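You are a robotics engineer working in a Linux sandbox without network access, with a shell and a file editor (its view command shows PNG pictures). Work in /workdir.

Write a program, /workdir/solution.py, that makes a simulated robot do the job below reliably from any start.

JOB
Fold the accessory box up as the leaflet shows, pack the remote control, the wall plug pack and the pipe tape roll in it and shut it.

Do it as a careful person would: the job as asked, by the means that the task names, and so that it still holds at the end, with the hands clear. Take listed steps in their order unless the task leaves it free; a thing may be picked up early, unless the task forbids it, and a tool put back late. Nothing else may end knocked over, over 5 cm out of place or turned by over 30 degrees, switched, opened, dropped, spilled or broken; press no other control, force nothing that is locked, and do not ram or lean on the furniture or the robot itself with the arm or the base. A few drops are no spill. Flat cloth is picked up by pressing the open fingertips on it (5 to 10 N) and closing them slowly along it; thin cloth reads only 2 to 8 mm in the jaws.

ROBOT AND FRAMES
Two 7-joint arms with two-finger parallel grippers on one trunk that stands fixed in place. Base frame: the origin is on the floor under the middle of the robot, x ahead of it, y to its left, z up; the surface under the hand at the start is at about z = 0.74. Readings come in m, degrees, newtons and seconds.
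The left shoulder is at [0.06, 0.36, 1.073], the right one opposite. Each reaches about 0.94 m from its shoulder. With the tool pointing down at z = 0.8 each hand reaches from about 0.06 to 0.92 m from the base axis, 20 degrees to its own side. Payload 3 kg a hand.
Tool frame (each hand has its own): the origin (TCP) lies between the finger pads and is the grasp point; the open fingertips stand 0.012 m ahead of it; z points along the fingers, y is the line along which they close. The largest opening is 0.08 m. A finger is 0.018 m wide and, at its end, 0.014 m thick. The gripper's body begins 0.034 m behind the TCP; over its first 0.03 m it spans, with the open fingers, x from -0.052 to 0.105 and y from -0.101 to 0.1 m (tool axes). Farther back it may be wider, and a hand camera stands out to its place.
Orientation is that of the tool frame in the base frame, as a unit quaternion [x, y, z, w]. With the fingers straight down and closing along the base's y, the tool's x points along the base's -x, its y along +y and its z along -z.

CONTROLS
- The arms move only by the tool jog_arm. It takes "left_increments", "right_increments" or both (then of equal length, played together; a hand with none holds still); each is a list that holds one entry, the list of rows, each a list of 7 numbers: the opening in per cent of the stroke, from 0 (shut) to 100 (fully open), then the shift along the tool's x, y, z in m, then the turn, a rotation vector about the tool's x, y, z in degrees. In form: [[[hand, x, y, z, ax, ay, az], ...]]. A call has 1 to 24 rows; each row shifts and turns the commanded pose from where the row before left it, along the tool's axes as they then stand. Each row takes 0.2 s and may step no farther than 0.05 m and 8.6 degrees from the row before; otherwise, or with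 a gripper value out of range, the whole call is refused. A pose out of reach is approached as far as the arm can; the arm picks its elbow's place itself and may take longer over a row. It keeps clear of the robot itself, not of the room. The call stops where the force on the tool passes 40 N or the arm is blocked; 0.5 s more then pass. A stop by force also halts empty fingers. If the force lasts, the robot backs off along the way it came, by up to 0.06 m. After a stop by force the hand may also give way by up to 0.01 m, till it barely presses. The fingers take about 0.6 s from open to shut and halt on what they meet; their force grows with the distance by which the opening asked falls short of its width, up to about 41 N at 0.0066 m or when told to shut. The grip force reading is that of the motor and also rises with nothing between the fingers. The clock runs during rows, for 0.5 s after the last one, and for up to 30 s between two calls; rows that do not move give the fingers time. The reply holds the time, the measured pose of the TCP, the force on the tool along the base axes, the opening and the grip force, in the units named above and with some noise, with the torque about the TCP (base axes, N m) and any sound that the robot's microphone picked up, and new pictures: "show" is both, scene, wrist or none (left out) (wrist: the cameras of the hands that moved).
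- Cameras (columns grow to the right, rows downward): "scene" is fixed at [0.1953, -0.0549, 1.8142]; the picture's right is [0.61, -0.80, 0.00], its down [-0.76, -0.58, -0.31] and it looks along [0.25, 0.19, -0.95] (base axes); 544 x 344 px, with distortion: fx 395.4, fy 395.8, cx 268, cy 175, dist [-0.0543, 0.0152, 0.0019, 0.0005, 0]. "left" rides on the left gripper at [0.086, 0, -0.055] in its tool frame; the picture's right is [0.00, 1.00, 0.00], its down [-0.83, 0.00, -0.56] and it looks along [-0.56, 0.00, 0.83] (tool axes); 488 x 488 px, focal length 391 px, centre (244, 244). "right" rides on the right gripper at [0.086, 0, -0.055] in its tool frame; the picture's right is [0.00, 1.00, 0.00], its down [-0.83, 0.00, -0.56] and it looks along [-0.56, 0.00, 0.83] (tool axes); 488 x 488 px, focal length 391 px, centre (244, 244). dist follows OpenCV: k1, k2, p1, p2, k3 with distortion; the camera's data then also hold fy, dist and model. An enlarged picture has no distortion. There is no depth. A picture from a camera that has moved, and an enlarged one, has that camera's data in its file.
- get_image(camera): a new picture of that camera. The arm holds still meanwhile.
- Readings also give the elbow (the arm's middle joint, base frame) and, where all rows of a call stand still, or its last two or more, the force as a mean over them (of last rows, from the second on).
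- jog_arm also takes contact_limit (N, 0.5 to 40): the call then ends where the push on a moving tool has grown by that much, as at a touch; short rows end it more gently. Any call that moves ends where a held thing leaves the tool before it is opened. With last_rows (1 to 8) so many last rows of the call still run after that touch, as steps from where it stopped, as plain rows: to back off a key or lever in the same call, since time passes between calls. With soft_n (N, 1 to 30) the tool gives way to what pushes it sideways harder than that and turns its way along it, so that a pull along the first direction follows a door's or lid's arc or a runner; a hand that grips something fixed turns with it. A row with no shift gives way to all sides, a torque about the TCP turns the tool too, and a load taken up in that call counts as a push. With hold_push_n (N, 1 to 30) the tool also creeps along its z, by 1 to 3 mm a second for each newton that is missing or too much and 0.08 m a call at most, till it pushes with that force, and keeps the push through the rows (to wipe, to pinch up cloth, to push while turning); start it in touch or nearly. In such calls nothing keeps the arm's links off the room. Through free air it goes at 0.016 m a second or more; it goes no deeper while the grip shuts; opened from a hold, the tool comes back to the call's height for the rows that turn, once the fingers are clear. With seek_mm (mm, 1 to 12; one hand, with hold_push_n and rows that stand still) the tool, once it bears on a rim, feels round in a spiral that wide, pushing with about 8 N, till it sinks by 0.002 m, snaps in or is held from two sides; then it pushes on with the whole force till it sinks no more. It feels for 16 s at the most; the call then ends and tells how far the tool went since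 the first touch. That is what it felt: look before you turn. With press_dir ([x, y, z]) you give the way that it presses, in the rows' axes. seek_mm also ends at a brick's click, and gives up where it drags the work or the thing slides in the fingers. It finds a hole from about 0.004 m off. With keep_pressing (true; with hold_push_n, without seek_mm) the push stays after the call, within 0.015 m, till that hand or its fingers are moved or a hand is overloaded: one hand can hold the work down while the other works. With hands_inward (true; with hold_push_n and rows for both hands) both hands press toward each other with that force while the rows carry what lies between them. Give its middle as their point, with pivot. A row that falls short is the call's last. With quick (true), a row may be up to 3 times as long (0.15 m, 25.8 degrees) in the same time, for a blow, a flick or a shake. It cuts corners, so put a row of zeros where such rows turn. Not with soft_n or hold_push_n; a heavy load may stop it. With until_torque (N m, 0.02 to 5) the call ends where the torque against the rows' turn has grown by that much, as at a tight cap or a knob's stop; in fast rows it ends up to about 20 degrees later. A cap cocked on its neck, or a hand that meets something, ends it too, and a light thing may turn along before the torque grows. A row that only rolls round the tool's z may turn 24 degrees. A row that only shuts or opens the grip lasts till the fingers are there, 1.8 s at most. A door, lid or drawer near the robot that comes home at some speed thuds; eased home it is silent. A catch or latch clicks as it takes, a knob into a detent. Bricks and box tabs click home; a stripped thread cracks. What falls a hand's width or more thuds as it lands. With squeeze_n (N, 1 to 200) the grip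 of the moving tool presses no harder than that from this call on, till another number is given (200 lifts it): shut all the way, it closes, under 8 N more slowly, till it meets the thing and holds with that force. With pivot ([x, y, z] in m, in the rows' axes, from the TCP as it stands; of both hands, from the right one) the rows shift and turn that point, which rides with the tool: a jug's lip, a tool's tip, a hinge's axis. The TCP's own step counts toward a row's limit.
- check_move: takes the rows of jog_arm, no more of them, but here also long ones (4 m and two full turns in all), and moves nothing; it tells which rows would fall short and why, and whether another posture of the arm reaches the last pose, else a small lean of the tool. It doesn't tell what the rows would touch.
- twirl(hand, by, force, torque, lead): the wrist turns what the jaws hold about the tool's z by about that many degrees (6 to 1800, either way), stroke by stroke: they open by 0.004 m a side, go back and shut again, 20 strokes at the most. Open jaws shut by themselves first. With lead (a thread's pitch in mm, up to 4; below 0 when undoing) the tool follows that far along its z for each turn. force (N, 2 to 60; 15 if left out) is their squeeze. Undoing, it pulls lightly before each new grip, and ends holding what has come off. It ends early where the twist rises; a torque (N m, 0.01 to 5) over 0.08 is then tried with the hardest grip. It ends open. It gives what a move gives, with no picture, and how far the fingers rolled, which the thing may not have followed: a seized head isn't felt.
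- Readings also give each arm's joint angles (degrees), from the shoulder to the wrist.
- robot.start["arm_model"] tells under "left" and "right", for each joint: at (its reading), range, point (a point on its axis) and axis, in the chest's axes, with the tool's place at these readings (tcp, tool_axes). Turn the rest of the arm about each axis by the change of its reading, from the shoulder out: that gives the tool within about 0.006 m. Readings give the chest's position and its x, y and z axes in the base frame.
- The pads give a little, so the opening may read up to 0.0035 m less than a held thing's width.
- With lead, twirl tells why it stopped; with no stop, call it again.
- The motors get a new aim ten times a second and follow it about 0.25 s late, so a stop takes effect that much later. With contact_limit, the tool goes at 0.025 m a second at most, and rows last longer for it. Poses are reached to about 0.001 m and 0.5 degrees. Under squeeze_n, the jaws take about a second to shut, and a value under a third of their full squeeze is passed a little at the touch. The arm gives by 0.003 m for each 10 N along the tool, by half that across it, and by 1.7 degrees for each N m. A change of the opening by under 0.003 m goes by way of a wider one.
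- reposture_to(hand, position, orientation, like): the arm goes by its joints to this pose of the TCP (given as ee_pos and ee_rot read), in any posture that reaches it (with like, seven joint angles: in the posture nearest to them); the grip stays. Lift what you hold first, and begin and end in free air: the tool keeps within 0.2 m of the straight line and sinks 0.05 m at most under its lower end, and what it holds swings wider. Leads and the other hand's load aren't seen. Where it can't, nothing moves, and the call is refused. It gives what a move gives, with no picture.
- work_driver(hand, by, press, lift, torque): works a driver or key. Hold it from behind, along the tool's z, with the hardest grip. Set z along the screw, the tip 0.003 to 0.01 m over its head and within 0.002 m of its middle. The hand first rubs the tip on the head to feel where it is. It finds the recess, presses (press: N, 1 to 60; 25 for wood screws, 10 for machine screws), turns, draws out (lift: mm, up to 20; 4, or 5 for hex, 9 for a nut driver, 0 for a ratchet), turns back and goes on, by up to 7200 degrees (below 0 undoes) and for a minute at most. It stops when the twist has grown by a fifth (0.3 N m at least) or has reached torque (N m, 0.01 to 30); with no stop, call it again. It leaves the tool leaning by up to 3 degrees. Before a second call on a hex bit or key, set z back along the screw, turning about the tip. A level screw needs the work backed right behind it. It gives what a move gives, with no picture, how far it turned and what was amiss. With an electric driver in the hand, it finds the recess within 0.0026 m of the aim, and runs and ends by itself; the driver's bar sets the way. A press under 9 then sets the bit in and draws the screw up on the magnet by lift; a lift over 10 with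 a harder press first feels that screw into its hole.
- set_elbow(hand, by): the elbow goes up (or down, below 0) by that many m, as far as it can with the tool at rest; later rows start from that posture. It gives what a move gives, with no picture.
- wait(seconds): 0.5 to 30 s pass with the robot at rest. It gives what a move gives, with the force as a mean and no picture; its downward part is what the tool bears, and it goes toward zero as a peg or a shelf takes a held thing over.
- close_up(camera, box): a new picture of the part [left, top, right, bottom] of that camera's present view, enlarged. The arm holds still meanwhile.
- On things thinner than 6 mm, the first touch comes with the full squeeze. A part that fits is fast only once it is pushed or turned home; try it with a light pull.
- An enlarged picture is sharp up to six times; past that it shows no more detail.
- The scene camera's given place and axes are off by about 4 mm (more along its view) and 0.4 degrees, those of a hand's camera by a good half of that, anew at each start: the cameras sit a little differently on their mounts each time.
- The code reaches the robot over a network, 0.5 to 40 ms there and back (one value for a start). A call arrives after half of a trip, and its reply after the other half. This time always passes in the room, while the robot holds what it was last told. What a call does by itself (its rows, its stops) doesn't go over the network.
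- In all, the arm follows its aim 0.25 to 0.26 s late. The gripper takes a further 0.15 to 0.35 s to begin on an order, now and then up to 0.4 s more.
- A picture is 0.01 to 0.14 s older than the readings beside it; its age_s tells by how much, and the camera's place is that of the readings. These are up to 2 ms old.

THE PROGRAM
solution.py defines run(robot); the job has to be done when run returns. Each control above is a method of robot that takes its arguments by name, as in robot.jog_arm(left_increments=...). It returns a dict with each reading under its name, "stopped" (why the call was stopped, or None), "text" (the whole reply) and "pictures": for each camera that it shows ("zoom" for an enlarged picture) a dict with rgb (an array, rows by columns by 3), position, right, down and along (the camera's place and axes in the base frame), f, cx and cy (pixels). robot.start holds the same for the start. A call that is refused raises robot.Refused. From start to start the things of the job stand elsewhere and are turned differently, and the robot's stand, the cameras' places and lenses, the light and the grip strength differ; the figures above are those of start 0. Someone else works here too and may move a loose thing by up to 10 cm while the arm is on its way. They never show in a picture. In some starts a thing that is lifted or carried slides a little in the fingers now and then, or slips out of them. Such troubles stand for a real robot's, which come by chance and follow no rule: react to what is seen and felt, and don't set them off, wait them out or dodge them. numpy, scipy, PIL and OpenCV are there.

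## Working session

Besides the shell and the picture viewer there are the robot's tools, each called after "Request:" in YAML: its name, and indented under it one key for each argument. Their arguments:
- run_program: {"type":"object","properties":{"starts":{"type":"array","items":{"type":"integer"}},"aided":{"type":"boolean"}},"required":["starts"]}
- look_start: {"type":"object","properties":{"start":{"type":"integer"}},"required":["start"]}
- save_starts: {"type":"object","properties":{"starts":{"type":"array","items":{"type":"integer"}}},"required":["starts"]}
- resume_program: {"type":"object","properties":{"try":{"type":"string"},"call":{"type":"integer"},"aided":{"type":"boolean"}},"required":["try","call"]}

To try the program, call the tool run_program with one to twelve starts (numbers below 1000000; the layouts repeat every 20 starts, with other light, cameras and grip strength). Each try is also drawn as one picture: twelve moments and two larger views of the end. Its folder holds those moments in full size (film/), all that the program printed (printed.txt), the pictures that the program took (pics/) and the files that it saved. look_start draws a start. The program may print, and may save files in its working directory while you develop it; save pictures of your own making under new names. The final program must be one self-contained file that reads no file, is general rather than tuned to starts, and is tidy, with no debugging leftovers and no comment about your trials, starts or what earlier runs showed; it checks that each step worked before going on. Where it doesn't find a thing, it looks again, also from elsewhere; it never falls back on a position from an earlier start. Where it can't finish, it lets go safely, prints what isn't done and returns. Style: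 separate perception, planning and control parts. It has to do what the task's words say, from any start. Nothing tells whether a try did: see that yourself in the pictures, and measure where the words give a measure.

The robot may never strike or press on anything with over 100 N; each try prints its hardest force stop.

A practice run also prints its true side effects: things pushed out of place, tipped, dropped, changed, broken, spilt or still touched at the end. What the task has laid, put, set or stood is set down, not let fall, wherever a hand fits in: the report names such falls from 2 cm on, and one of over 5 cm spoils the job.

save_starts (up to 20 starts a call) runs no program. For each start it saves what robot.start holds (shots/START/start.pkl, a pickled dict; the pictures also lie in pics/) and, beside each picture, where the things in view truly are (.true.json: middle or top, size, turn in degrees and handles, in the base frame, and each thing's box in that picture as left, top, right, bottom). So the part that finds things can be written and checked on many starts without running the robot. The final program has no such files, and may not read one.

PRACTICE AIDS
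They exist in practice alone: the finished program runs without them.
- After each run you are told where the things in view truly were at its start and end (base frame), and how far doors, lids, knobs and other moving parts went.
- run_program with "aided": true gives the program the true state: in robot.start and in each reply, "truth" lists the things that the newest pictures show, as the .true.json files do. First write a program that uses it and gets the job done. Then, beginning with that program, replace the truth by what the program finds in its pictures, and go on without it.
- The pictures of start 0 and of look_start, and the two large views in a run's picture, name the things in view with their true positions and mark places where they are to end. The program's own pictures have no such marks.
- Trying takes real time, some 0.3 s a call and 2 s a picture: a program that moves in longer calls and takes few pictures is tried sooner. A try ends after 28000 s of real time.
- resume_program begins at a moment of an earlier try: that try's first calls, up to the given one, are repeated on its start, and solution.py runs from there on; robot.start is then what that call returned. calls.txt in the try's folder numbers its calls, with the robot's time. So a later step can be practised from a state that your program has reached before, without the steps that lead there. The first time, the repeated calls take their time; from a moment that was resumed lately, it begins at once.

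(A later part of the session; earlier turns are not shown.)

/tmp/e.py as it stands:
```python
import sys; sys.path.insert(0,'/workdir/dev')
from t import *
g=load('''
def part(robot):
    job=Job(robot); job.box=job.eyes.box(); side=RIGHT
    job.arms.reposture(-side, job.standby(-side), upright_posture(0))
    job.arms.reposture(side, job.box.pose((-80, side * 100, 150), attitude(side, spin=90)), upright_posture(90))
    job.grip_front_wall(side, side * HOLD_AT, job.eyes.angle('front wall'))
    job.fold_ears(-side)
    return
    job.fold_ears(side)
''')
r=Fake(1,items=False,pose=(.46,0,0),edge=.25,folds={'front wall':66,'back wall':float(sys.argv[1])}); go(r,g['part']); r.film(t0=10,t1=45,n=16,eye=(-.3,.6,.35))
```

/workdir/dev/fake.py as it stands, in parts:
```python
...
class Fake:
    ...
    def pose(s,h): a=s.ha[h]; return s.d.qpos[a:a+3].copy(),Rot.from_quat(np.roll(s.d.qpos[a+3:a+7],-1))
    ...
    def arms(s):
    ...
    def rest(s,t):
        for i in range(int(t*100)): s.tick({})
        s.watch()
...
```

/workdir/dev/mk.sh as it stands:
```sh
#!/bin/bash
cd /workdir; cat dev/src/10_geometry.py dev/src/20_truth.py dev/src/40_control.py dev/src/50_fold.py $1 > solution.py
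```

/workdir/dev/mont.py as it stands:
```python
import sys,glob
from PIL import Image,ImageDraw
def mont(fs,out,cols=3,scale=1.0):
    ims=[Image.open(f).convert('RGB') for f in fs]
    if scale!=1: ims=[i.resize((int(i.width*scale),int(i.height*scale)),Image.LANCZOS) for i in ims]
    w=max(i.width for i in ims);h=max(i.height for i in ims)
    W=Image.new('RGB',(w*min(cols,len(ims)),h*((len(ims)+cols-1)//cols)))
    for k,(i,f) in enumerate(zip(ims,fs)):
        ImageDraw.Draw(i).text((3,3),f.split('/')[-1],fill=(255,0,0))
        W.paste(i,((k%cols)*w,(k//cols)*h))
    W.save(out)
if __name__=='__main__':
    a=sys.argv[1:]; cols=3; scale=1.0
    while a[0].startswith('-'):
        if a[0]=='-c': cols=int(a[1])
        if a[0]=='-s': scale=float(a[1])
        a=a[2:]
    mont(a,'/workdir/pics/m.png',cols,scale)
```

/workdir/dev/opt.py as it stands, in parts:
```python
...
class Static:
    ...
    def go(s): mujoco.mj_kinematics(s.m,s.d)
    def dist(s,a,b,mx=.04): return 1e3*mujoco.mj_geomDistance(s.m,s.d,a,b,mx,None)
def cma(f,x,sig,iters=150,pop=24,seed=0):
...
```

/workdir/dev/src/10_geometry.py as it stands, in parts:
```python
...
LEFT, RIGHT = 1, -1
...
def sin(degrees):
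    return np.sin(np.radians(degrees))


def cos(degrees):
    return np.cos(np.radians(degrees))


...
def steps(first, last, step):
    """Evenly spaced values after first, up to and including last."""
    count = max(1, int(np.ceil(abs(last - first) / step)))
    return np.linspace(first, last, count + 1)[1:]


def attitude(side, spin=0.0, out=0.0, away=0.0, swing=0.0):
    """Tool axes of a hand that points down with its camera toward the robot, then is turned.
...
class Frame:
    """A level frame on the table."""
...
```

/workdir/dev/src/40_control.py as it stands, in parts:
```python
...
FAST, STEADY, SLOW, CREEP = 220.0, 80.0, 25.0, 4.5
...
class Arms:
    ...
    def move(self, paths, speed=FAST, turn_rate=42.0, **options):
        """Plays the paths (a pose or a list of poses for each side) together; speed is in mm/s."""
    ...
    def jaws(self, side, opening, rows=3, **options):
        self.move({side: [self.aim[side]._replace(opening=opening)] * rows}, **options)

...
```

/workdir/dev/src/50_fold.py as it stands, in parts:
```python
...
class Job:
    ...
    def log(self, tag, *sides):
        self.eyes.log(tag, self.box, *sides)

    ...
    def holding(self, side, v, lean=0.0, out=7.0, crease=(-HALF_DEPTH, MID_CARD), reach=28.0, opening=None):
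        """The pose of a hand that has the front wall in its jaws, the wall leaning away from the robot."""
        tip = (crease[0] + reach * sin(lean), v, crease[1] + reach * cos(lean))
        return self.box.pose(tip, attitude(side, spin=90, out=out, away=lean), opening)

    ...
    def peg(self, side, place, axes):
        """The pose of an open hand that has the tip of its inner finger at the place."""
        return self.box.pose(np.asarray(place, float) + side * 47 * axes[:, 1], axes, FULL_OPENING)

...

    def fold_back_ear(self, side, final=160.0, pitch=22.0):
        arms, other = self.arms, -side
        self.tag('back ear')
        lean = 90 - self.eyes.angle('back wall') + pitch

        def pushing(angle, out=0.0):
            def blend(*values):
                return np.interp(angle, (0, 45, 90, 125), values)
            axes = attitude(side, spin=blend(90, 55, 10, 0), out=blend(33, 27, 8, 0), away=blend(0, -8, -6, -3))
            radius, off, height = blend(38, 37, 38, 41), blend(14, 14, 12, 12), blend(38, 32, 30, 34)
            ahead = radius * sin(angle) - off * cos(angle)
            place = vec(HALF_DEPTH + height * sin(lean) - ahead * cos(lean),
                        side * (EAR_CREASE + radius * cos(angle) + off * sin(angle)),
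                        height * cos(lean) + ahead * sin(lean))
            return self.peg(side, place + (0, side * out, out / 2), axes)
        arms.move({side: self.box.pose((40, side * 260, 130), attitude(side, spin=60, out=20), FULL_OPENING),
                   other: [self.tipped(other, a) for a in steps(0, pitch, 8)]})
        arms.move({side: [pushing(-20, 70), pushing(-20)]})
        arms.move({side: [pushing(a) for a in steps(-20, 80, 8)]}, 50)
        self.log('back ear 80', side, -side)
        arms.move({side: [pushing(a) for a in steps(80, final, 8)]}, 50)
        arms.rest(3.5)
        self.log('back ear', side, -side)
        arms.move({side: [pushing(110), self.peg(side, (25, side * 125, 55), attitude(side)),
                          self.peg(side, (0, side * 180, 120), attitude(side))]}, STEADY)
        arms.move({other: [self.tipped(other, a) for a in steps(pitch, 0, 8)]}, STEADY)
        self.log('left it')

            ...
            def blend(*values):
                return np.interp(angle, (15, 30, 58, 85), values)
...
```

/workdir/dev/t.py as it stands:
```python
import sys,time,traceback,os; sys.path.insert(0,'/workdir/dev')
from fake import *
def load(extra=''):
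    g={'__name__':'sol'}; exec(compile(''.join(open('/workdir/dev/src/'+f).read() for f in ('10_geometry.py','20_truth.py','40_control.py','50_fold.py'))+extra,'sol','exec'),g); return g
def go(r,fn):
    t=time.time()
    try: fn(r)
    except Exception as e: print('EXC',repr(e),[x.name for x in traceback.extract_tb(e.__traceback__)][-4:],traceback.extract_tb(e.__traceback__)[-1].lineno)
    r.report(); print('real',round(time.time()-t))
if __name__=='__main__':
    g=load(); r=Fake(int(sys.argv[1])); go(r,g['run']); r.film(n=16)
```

```bash
cd /workdir/dev; sed -i 's/return 1e3\*mujoco.mj_geomDistance(s.m,s.d,a,b,mx,None)/return 1e3*(mujoco.mj_geomDistance(s.m,s.d,a,b,mx,None) or mx)/' opt.py; python3 - <<'E'
s=open('src/50_fold.py').read()
a=s.index("                return np.interp(angle, (0, 45, 90, 125), values)"); b=s.index("            ahead = radius")
s=s[:a]+'''                return np.interp(angle, (-20, 10, 45, 75, 105, 135), values)
            axes = attitude(side, spin=blend(97, 78, 50, 22, 0, -3), out=blend(31, 28, 24, 19, 5, 0),
                            away=blend(0, -5, -11, -10, -10, -5))
            radius, off, height = blend(42, 40, 41, 44, 44, 41), blend(14, 15, 15, 13, 12, 11), blend(35, 32, 31, 32, 32, 35)
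'''+s[b:]
s=s.replace("pitch=22.0","pitch=8.0").replace("self.peg(side, (25, side * 125, 55), attitude(side))","self.peg(side, (12, side * 128, 50), attitude(side, away=-5))")
open('src/50_fold.py','w').write(s)
E
(python3 /tmp/e.py 90| cut -c1-250 >/tmp/o1 &); python3 /tmp/e.py 80 | cut -c1-250 | tail -n +4; sleep 2; cat /tmp/o1| tail -n +4; ./mk.sh
```

```text
  27.7 back ear 80 box [0, 0, 10] y0.3 t8 bw=86 fw=90 lbe=70 lfe=83 | l [51.1, 163.9, 33.9] F[1, 1, -1] o79.9 q18,25,11,138,74,6,-65 | r [-56.8, -70.5, 46.6] F[-1, -1, 0] o2.3 q20,19,17,144,14,21,-66
  33.7 back ear box [1, -1, 10] y-0.3 t8 bw=66 fw=90 lbe=151 lfe=83 | l [47.9, 112.8, 41.3] F[-1, 1, 0] o79.9 q54,26,-21,136,22,16,17 | r [-56.4, -70.4, 46.7] F[0, -1, 1] o2.3 q21,19,17,144,14,21,-66
  37.5 left it box [0, 0, 1] y-0.1 bw=78 fw=90 lbe=83 lfe=83
               gap 0.272 bulge l7 lim 20 r4 low 0.236 rl7 side 0.49  
grip           gap 0.277 bulge l7 lim 20 r4 low 0.115 rl7 side 0.49  right body/front wall 9@7
front ear      gap 0.059 hand hand lim 11 l4 low 0.115 rl7 side 0.48  right body/front wall 9@8
back ear       gap 0.027 bulge bulge lim 20 l4 low 0.093 ll7 side 0.48  right body/lid 0@26; right body/right lid wing 1@26; left block/left lid wing 5@25; left camera/front wall 7@30
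calls 19 time 37 hardest 15
real 22
  27.9 back ear 80 box [0, -1, 10] y0.1 t8 bw=92 fw=90 lbe=71 lfe=83 | l [42.4, 164.1, 27.2] F[1, 2, 0] o79.8 q18,25,12,138,79,5,-70 | r [-56.8, -70.7, 46.5] F[-1, -1, 0] o2.3 q20,19,17,144,14,21,-66
  33.9 back ear box [1, -1, 10] y-0.4 t8 bw=77 fw=90 lbe=151 lfe=83 | l [39.5, 112.8, 38.0] F[-1, 1, 0] o79.9 q56,26,-22,137,25,16,16 | r [-56.3, -70.4, 46.7] F[0, -1, 1] o2.3 q21,19,17,144,14,21,-66
  37.7 left it box [0, 0, 1] y-0.1 bw=90 fw=90 lbe=83 lfe=83
               gap 0.272 bulge l7 lim 20 r4 low 0.236 rl7 side 0.49  
grip           gap 0.277 bulge l7 lim 20 r4 low 0.115 rl7 side 0.49  right body/front wall 9@8
front ear      gap 0.059 hand hand lim 11 l4 low 0.115 rl7 side 0.48  right body/front wall 9@8
back ear       gap 0.023 bulge bulge lim 20 l4 low 0.1 ll7 side 0.48  right body/lid 0@25; right body/right lid wing 1@25; left camera/front wall 4@30; left block/left lid wing 5@29
TOUCH 25.4 ('back ear', 'lid', 'right body')
calls 19 time 38 hardest 9
real 18
```

Request:
run_program:
  starts: [1]
  aided: true

```text
start 1: the program crashed; ended at 209 s after 96 calls; force stops 0; side effects: kit box front is still touched; kit box left side is still touched; kit box left inner is still touched; picture: runs/029_start1/film.png
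truly, at the start (base frame, m): accessory box middle [0.458, -0.015, 0.741], turned -87.0 degrees; remote control middle [0.672, 0.346, 0.749], turned 169.0 degrees; accessory box inside top [0.462, -0.015, 0.743], turned -87.0 degrees; wall plug pack middle [0.729, -0.217, 0.751], turned 1.0 degrees; pipe tape roll middle [0.408, -0.331, 0.752], turned 105.0 degrees; accessory box left lid wing middle [0.638, 0.108, 0.741], turned to 0.0 degrees (shut 90.0, open 0.0); accessory box left back ear middle [0.544, 0.116, 0.741], turned to 0.0 degrees (shut 90.0, open 0.0); accessory box left inner wall middle [0.449, 0.189, 0.741], turned to 0.0 degrees (shut 90.0, open 0.0); accessory box left wall top middle [0.451, 0.155, 0.741], turned to 0.0 degrees (shut 90.0, open 0.0); accessory box left outer wall middle [0.452, 0.12, 0.741], turned to 0.0 degrees (shut 90.0, open 0.0); accessory box right inner wall middle [0.467, -0.219, 0.741], turned to 0.0 degrees (shut 90.0, open 0.0); accessory box lid middle [0.643, -0.007, 0.741], turned to -0.0 degrees (shut 90.0, open 0.0); accessory box right wall top middle [0.466, -0.185, 0.741], turned to 0.0 degrees (shut 90.0, open 0.0); accessory box back wall middle [0.551, -0.011, 0.741], turned to -0.0 degrees (shut 90.0, open 0.0); accessory box tuck flap middle [0.73, -0.003, 0.741], turned to -0.0 degrees (shut 90.0, open 0.0); accessory box right outer wall middle [0.464, -0.15, 0.741], turned to 0.0 degrees (shut 90.0, open 0.0)
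truly, at the end (base frame, m): accessory box middle [0.463, -0.001, 0.741], turned -91.0 degrees; remote control middle [0.672, 0.346, 0.749], turned 169.0 degrees; wall plug pack middle [0.729, -0.217, 0.751], turned 1.0 degrees; pipe tape roll middle [0.408, -0.331, 0.752], turned 105.0 degrees; accessory box left inner wall middle [0.465, 0.074, 0.796], turned to 104.3 degrees (shut 90.0, open 0.0); accessory box left wall top middle [0.466, 0.102, 0.808], turned to 14.5 degrees (shut 90.0, open 0.0); accessory box left outer wall middle [0.466, 0.103, 0.773], turned to 89.6 degrees (shut 90.0, open 0.0); accessory box left front ear middle [0.431, 0.1, 0.772], turned to 89.5 degrees (shut 90.0, open 0.0); accessory box right front ear middle [0.426, -0.102, 0.772], turned to 85.1 degrees (shut 90.0, open 0.0); accessory box left back ear middle [0.513, 0.098, 0.78], turned to 89.4 degrees (shut 90.0, open 0.0); accessory box front wall middle [0.401, 0.001, 0.773], turned to 88.8 degrees (shut 90.0, open 0.0); accessory box right outer wall middle [0.46, -0.136, 0.742], turned to 0.7 degrees (shut 90.0, open 0.0); accessory box back wall middle [0.537, -0.002, 0.771], turned to 68.6 degrees (shut 90.0, open 0.0); accessory box left lid wing middle [0.572, 0.112, 0.857], turned to 1.4 degrees (shut 90.0, open 0.0); accessory box right inner wall middle [0.459, -0.205, 0.743], turned to -0.0 degrees (shut 90.0, open 0.0); accessory box lid middle [0.57, -0.003, 0.856], turned to -0.2 degrees (shut 90.0, open 0.0)
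truly, parts that move: accessory box left lid wing turns from 90 (shut) to 0 (open) degrees: 0 at the start, 0 to 1.4 on the way, 1.4 at the end; accessory box left back ear turns from 90 (shut) to 0 (open) degrees: 0 at the start, -2.7 to 157.9 on the way, 89.4 at the end; accessory box left inner wall turns from 90 (shut) to 0 (open) degrees: 0 at the start, 0 to 104.3 on the way, 104.3 at the end; accessory box left wall top turns from 90 (shut) to 0 (open) degrees: 0 at the start, 0 to 50.6 on the way, 14.5 at the end; accessory box left outer wall turns from 90 (shut) to 0 (open) degrees: 0 at the start, -3.1 to 90.4 on the way, 89.6 at the end; accessory box right inner wall turns from 90 (shut) to 0 (open) degrees: 0 at the start, 0 to 0 on the way, -0 at the end; accessory box lid turns from 90 (shut) to 0 (open) degrees: -0 at the start, -0.2 to 14.4 on the way, -0.2 at the end; accessory box right wall top turns from 90 (shut) to 0 (open) degrees: 0 at the start, 0 to 0 on the way, -0 at the end
58 lfe=86 rbe=91 rfe=85 | l [53.8, 112.1, 42.4] F[0, 0, 0] o80.1 q54,26,-21,135,22,17,17 | r [-55.9, -69.8, 46.9] F[0, 0, 1] o2.4 q49,18,-8,143,34,24,-80
 183.2 left it box [1, 0, 2] y0.0 bw=67 fw=89 rbe=91 rfe=85
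 190.9 under box [14, 0, 41] y0.0 t40 bw=68 fw=90 lbe=90 lfe=86 rbe=91 | l [-46.9, 230.7, 27.4] F[-1, 0, 0] o0.0 q70,25,-51,152,92,44,-154 | r [-15.1, -70.0, 102.3] F[1, 0, 2] o2.7 q39,28,-12,115,30,75,-78
 194.8 down box [3, -2, 2] y-1.7 bw=68 fw=90 lbe=90 lfe=86 liw=5 low=12 lwt=6 rbe=91 | l [-47.4, 231.2, 27.5] F[0, 0, -2] o0.0 q70,25,-51,152,92,44,-154 | r [-60.5, -70.0, 29.6] F[-4, -3, 20] o2.8 q50,20,-5,146,38,10,-81
 198.2 58 box [5, -2, 1] y-2.3 bw=68 fw=89 lbe=90 lfe=86 liw=8 low=46 lwt=19 rbe=91 | l [-31.3, 169.7, 83.5] F[0, 2, 0] o0.0 q78,13,-53,151,80,35,-136 | r [-60.2, -69.7, 29.5] F[-2, -3, 18] o2.9 q50,21,-4,146,39,10,-82
 202.3 raised box [4, -2, 2] y-1.7 fw=89 lbe=90 lfe=88 liw=4 low=72 lwt=14 rbe=91 | l [-0.5, 137.1, 103.6] F[0, 1, 0] o0.0 q95,21,-64,144,64,35,-23 | r [-60.1, -69.6, 29.3] F[0, -3, 20] o2.9 q50,21,-4,146,39,10,-82
 205.8 over box [4, -1, 1] y-1.1 bw=68 fw=89 lbe=99 lfe=90 liw=18 low=90 lwt=51 rbe=91 | l [-0.8, 95.0, 75.8] F[0, 3, 2] o55.4 q92,28,-56,140,73,36,-24 | r [-60.2, -69.6, 29.1] F[-1, -2, 18] o2.8 q49,21,-4,146,39,10,-82
 207.4 level box [4, -1, 1] y-1.1 bw=68 fw=89 lbe=94 lfe=91 liw=80 low=90 lwt=28 rbe=91 | l [0.0, 82.4, 50.7] F[0, 2, 5] o55.6 q88,32,-50,137,78,36,-26 | r [-60.3, -69.5, 29.3] F[-1, -3, 18] o2.8 q50,21,-4,146,38,10,-82
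Traceback (most recent call last):
  File "solution.py", line 580, in run
    job.roll_inner_wall(side)
    ~~~~~~~~~~~~~~~~~~~^^^^^^
  File "solution.py", line 543, in roll_inner_wall
    arms.move({side: [self.straddling(side, at, gap, lean) for at, gap, lean in (((59, 45), 50, 12), ((66, 35), 42, 8), ((76, 28), 31, 4))]}, 20)
    ~~~~~~~~~^^^^^^^^^^^^^^^^^^^^^^^^^^^^^^^^^^^^^^^^^^^^^^^^^^^^^^^^^^^^^^^^^^^^^^^^^^^^^^^^^^^^^^^^^^^^^^^^^^^^^^^^^^^^^^^^^^^^^^^^^^^^^^^^^^^^
  File "solution.py", line 197, in move
    self._check(paths)
    ~~~~~~~~~~~^^^^^^^
  File "solution.py", line 237, in _check
    raise Stopped(f'the {HAND[side]} hand fell short by {off:.0f} mm and {askew:.0f} degrees')
<run_path>.Stopped: the left hand fell short by 20 mm and 7 degrees
```

```bash
cd /workdir; sed -n 15,60p runs/029_start1/printed.txt | cut -c1-230; python3 dev/mont.py -c 4 -s 0.75 $(ls runs/029_start1/pics/*.png | grep -v /000_ | tail -9) $(ls runs/029_start1/film/*.png | tail -3)
```

```text
  70.2 pinned box [0, 0, 2] y0.0 fw=90 | l [-61.8, 69.0, 31.1] F[0, -1, 3] o2.4 q29,21,12,148,5,8,-52 | r [114.7, -80.0, 6.4] F[-1, 1, 16] o0.0 q4,44,20,106,5,47,-164
  72.8 50 box [21, 2, 53] y-1.5 t42 bw=33 fw=50 l=9 | l [-20.6, 72.4, 123.7] F[-6, 6, 3] o2.8 q23,8,15,144,8,25,-58 | r [116.3, -80.8, 6.7] F[2, -1, 15] o0.0 q4,44,20,106,5,46,-164
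  75.8 100 box [72, 0, 63] y177.7 t96 bw=96 fw=5 | l [86.2, 69.5, 152.6] F[-1, -1, 12] o2.5 q17,19,13,119,9,47,-65 | r [116.1, -80.8, 6.4] F[2, 0, 15] o0.0 q4,44,20,106,5,46,-164
  77.1 unpinned box [72, 1, 63] y177.7 t96 bw=96 fw=5 | l [86.5, 69.6, 152.6] F[-1, 0, 12] o2.5 q17,19,13,119,9,47,-65 | r [113.2, -80.8, 8.8] F[1, 0, 2] o0.0 q4,44,20,106,5,47,-164
  83.3 128 box [101, 2, 52] y179.7 t125 bw=125 | l [153.5, 71.5, 126.3] F[3, 0, 7] o2.5 q14,45,11,80,13,84,-67
  84.7 over 136 box [105, 2, 46] y179.3 t135 bw=134 fw=-9 | l [166.4, 70.9, 113.4] F[1, 2, 5] o2.5 q14,50,11,75,13,86,-67
  86.1 over 144 box [112, 2, 44] y179.9 t143 bw=138 fw=-17 low=-3 l=5 | l [179.0, 71.1, 104.4] F[4, 2, 12] o2.5 q14,53,11,70,12,87,-67
  87.4 over 152.0 box [119, 1, 44] y179.6 t154 bw=140 fw=-28 lbe=-2 low=-3 l=14 | l [192.4, 71.2, 94.9] F[10, 1, 18] o2.5 q14,56,10,65,12,88,-67
  93.9 over box [120, 1, 44] y-179.7 t155 bw=140 fw=-29 lbe=-3 low=-3 l=14 | l [192.9, 70.9, 94.1] F[9, 1, 19] o2.5 q14,56,10,65,12,88,-67
 101.8 returned box [0, 0, 2] y0.0 bw=67 fw=89 | l [-62.4, 69.5, 31.1] F[0, -2, 1] o2.5 q30,20,14,151,5,4,-50
 102.9 dragged box [-1, 0, 2] y0.0 bw=68 fw=89 | l [-62.5, 70.2, 30.9] F[0, -1, 5] o2.5 q23,20,15,149,4,7,-56
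 119.5 front ear box [-1, 0, 1] y-0.6 fw=90 rfe=149 | r [-30.9, -118.6, 35.8] F[1, 0, -1] o80.0 q28,19,4,147,-4,14,36 | l [-62.3, 70.3, 31.0] F[-2, 1, 9] o2.5 q24,20,15,149,3,7,-56
 121.8 left it box [-1, 0, 2] y0.0 fw=90 rfe=85
 129.2 back ear 80 box [0, 0, 10] y0.0 t8 fw=90 rbe=69 rfe=85 | r [60.5, -164.7, 38.4] F[1, -1, -1] o79.6 q16,25,12,137,69,6,-62 | l [-57.0, 69.5, 47.6] F[0, 1, 0] o2.8 q17,19,21,145,12,20,-64
 135.7 back ear box [1, 1, 10] y0.6 t8 bw=68 fw=89 rbe=159 rfe=85 | r [54.8, -112.0, 42.3] F[-1, 0, 0] o80.1 q62,28,-28,134,33,19,9 | l [-56.8, 69.7, 47.7] F[0, 1, 1] o2.8 q17,19,20,145,11,20,-64
 139.6 left it box [0, 1, 2] y0.0 bw=66 fw=89
 147.8 both box [-1, 0, 2] y0.0 fw=90 rbe=91 rfe=85 | r [-62.8, -69.0, 29.3] F[0, 1, -1] o2.7 q50,20,-5,146,40,10,-83 | l [-62.5, 69.9, 31.0] F[0, 0, 2] o2.8 q25,20,14,149,5,7,-58
 150.8 swapped box [-1, 0, 2] y0.0 bw=68 fw=89 rbe=91 rfe=85 | r [-62.6, -69.4, 29.9] F[0, -1, 0] o2.5 q50,20,-5,146,39,10,-83
 162.5 front ear box [-1, 1, 2] y0.0 fw=89 lfe=150 rbe=91 rfe=85 | l [-31.1, 118.2, 37.1] F[0, 1, 1] o80.0 q10,20,19,146,-23,16,50 | r [-62.8, -69.2, 30.0] F[0, 0, 0] o2.5 q50,20,-5,146,40,10,-83
 164.9 left it box [-1, 0, 2] y0.0 fw=89 lfe=86 rbe=91 rfe=85
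 172.3 back ear 80 box [1, 0, 11] y0.6 t8 fw=89 lbe=70 lfe=86 rbe=91 rfe=85 | l [58.1, 164.4, 37.3] F[0, 2, -1] o79.7 q2,26,25,140,55,1,-51 | r [-56.1, -69.5, 46.9] F[0, 0, 1] o2.5 q49,18,-8,143,34,24,-80
 179.2 back ear box [2, -1, 10] y0.0 t8 bw=69 fw=89 lbe=158 lfe=86 rbe=91 rfe=85 | l [53.8, 112.1, 42.4] F[0, 0, 0] o80.1 q54,26,-21,135,22,17,17 | r [-55.9, -69.8, 46.9] F[0, 0, 1] o2.4 q49,18,-8,143,34,24,-80
 183.2 left it box [1, 0, 2] y0.0 bw=67 fw=89 rbe=91 rfe=85
 190.9 under box [14, 0, 41] y0.0 t40 bw=68 fw=90 lbe=90 lfe=86 rbe=91 | l [-46.9, 230.7, 27.4] F[-1, 0, 0] o0.0 q70,25,-51,152,92,44,-154 | r [-15.1, -70.0, 102.3] F[1, 0, 2] o2.7 q39,28,-12,115,30,75,-78
 194.8 down box [3, -2, 2] y-1.7 bw=68 fw=90 lbe=90 lfe=86 liw=5 low=12 lwt=6 rbe=91 | l [-47.4, 231.2, 27.5] F[0, 0, -2] o0.0 q70,25,-51,152,92,44,-154 | r [-60.5, -70.0, 29.6] F[-4, -3, 20] o2.8 q50,20,-5,146,38,10,-81
 198.2 58 box [5, -2, 1] y-2.3 bw=68 fw=89 lbe=90 lfe=86 liw=8 low=46 lwt=19 rbe=91 | l [-31.3, 169.7, 83.5] F[0, 2, 0] o0.0 q78,13,-53,151,80,35,-136 | r [-60.2, -69.7, 29.5] F[-2, -3, 18] o2.9 q50,21,-4,146,39,10,-82
 202.3 raised box [4, -2, 2] y-1.7 fw=89 lbe=90 lfe=88 liw=4 low=72 lwt=14 rbe=91 | l [-0.5, 137.1, 103.6] F[0, 1, 0] o0.0 q95,21,-64,144,64,35,-23 | r [-60.1, -69.6, 29.3] F[0, -3, 20] o2.9 q50,21,-4,146,39,10,-82
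 205.8 over box [4, -1, 1] y-1.1 bw=68 fw=89 lbe=99 lfe=90 liw=18 low=90 lwt=51 rbe=91 | l [-0.8, 95.0, 75.8] F[0, 3, 2] o55.4 q92,28,-56,140,73,36,-24 | r [-60.2, -69.6, 29.1] F[-1, -2, 18] o2.8 q49,21,-4,146,39,10,-82
 207.4 level box [4, -1, 1] y-1.1 bw=68 fw=89 lbe=94 lfe=91 liw=80 low=90 lwt=28 rbe=91 | l [0.0, 82.4, 50.7] F[0, 2, 5] o55.6 q88,32,-50,137,78,36,-26 | r [-60.3, -69.5, 29.3] F[-1, -3, 18] o2.8 q50,21,-4,146,38,10,-82
Traceback (most recent call last):
  File "solution.py", line 580, in run
    job.roll_inner_wall(side)
    ~~~~~~~~~~~~~~~~~~~^^^^^^
  File "solution.py", line 543, in roll_inner_wall
    arms.move({side: [self.straddling(side, at, gap, lean) for at, gap, lean in (((59, 45), 50, 12), ((66, 35), 42, 8), ((76, 28), 31, 4))]}, 20)
    ~~~~~~~~~^^^^^^^^^^^^^^^^^^^^^^^^^^^^^^^^^^^^^^^^^^^^^^^^^^^^^^^^^^^^^^^^^^^^^^^^^^^^^^^^^^^^^^^^^^^^^^^^^^^^^^^^^^^^^^^^^^^^^^^^^^^^^^^^^^^^
  File "solution.py", line 197, in move
    self._check(paths)
    ~~~~~~~~~~~^^^^^^^
  File "solution.py", line 237, in _check
    raise Stopped(f'the {HAND[side]} hand fell short by {off:.0f} mm and {askew:.0f} degrees')
<run_path>.Stopped: the left hand fell short by 20 mm and 7 degrees
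```

View /workdir/pics/m.png

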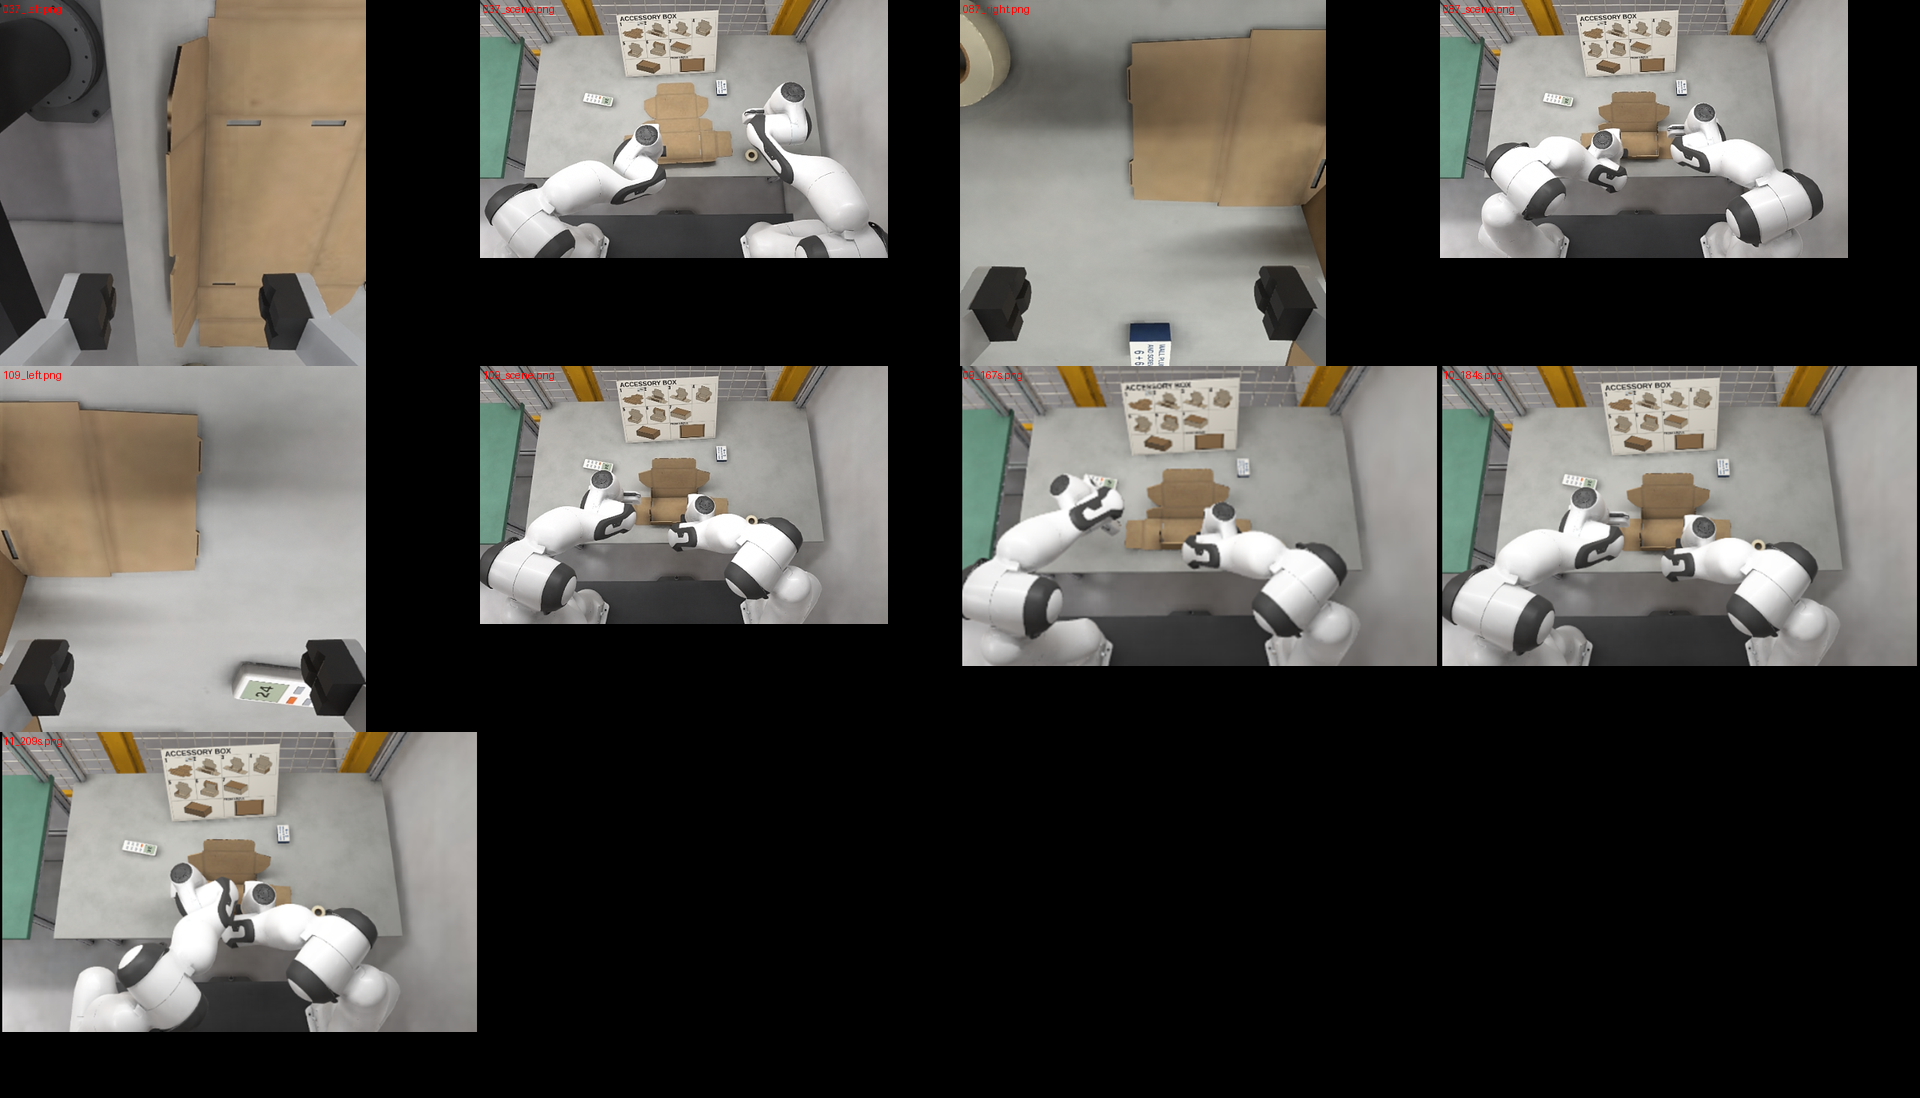

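```bash
cd /workdir
grep -n -E ' 18[0-9]\.' runs/029_start1/calls.txt | cut -c1-100; cat > dev/x.py <<'E'


def run(robot):
    job = Job(robot); arms = job.arms
    box = job.box = Frame((0.46, 0, 0.74), 0)
    arms.aim[RIGHT] = job.holding(RIGHT, -70)._replace(opening=0)
    A = attitude(LEFT)
    def at(a): return box.pose((61.5 + 205 * cos(a) + 11 * sin(a), 75, 1.5 + 205 * sin(a) - 11 * cos(a)), A, 0)
    arms.move({LEFT: [box.pose((0, 220, 260), A, 0), box.pose((190, 200, 260), A), box.pose((190, 75, 260), A), at(58)]}, show='scene')
    job.log('behind', LEFT)
    for hold in (0.5, 10, 30):
        arms.move({LEFT: [at(a) for a in steps(58, 96, 5)]}, STEADY)
        arms.rest(hold)
        job.log('pushed', LEFT)
        arms.move({LEFT: [at(a) for a in steps(96, 58, 5)]}, 50)
        job.log(f'after {hold}', LEFT)
    arms.rest(10)
    job.log('later')
    arms.move({LEFT: [box.pose((190, 75, 270), A), box.pose((150, 300, 270), A)]})
    arms.move({RIGHT: [job.holding(RIGHT, -70, -a) for a in steps(0, 16, 4)]})
    arms.jaws(RIGHT, 60, show='scene')
    job.log('released', RIGHT)
    arms.rest(5)
    job.log('later')
E
dev/mk.sh dev/x.py
```

```text
83:83 182.2 s jog_arm
84:84 183.2 s jog_arm
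85:85 183.9 s jog_arm
86:86 187.8 s reposture_to
```

```bash
cd /workdir; ls dev dev/src runs; cat dev/mk.sh; cat dev/x.py
```

```text
dev:
arms.py
e1.py
e10.py
e11.py
e12.py
e13.py
e14.py
e15.py
e16.py
e17.py
e2.py
e3.py
e4.py
e5.py
e6.py
e7.py
e8.py
e9.py
fake.py
kin.py
last.sh
layouts.py
lib0.py
mk.sh
mont.py
opt.py
rect.py
src
t.py
x.py

dev/src:
10_geometry.py
20_truth.py
40_control.py
50_fold.py

runs:
002_start1
003_start1
004_start1
005_start1
006_start1
007_start1
008_start1
009_start1
010_start1
011_start1
012_start1
013_start1
014_start1
015_start1
016_start1
017_start1
018_start1
019_start1
020_start1
021_start1
022_start1
023_start1
024_start1
025_start1
026_start1
027_start1
028_start1
029_start1
#!/bin/bash
cd /workdir; cat dev/src/10_geometry.py dev/src/20_truth.py dev/src/40_control.py dev/src/50_fold.py $1 > solution.py


def run(robot):
    job = Job(robot); arms = job.arms
    box = job.box = Frame((0.46, 0, 0.74), 0)
    arms.aim[RIGHT] = job.holding(RIGHT, -70)._replace(opening=0)
    A = attitude(LEFT)
    def at(a): return box.pose((61.5 + 205 * cos(a) + 11 * sin(a), 75, 1.5 + 205 * sin(a) - 11 * cos(a)), A, 0)
    arms.move({LEFT: [box.pose((0, 220, 260), A, 0), box.pose((190, 200, 260), A), box.pose((190, 75, 260), A), at(58)]}, show='scene')
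    job.log('behind', LEFT)
    for hold in (0.5, 10, 30):
        arms.move({LEFT: [at(a) for a in steps(58, 96, 5)]}, STEADY)
        arms.rest(hold)
        job.log('pushed', LEFT)
        arms.move({LEFT: [at(a) for a in steps(96, 58, 5)]}, 50)
        job.log(f'after {hold}', LEFT)
    arms.rest(10)
    job.log('later')
    arms.move({LEFT: [box.pose((190, 75, 270), A), box.pose((150, 300, 270), A)]})
    arms.move({RIGHT: [job.holding(RIGHT, -70, -a) for a in steps(0, 16, 4)]})
    arms.jaws(RIGHT, 60, show='scene')
    job.log('released', RIGHT)
    arms.rest(5)
    job.log('later')
```

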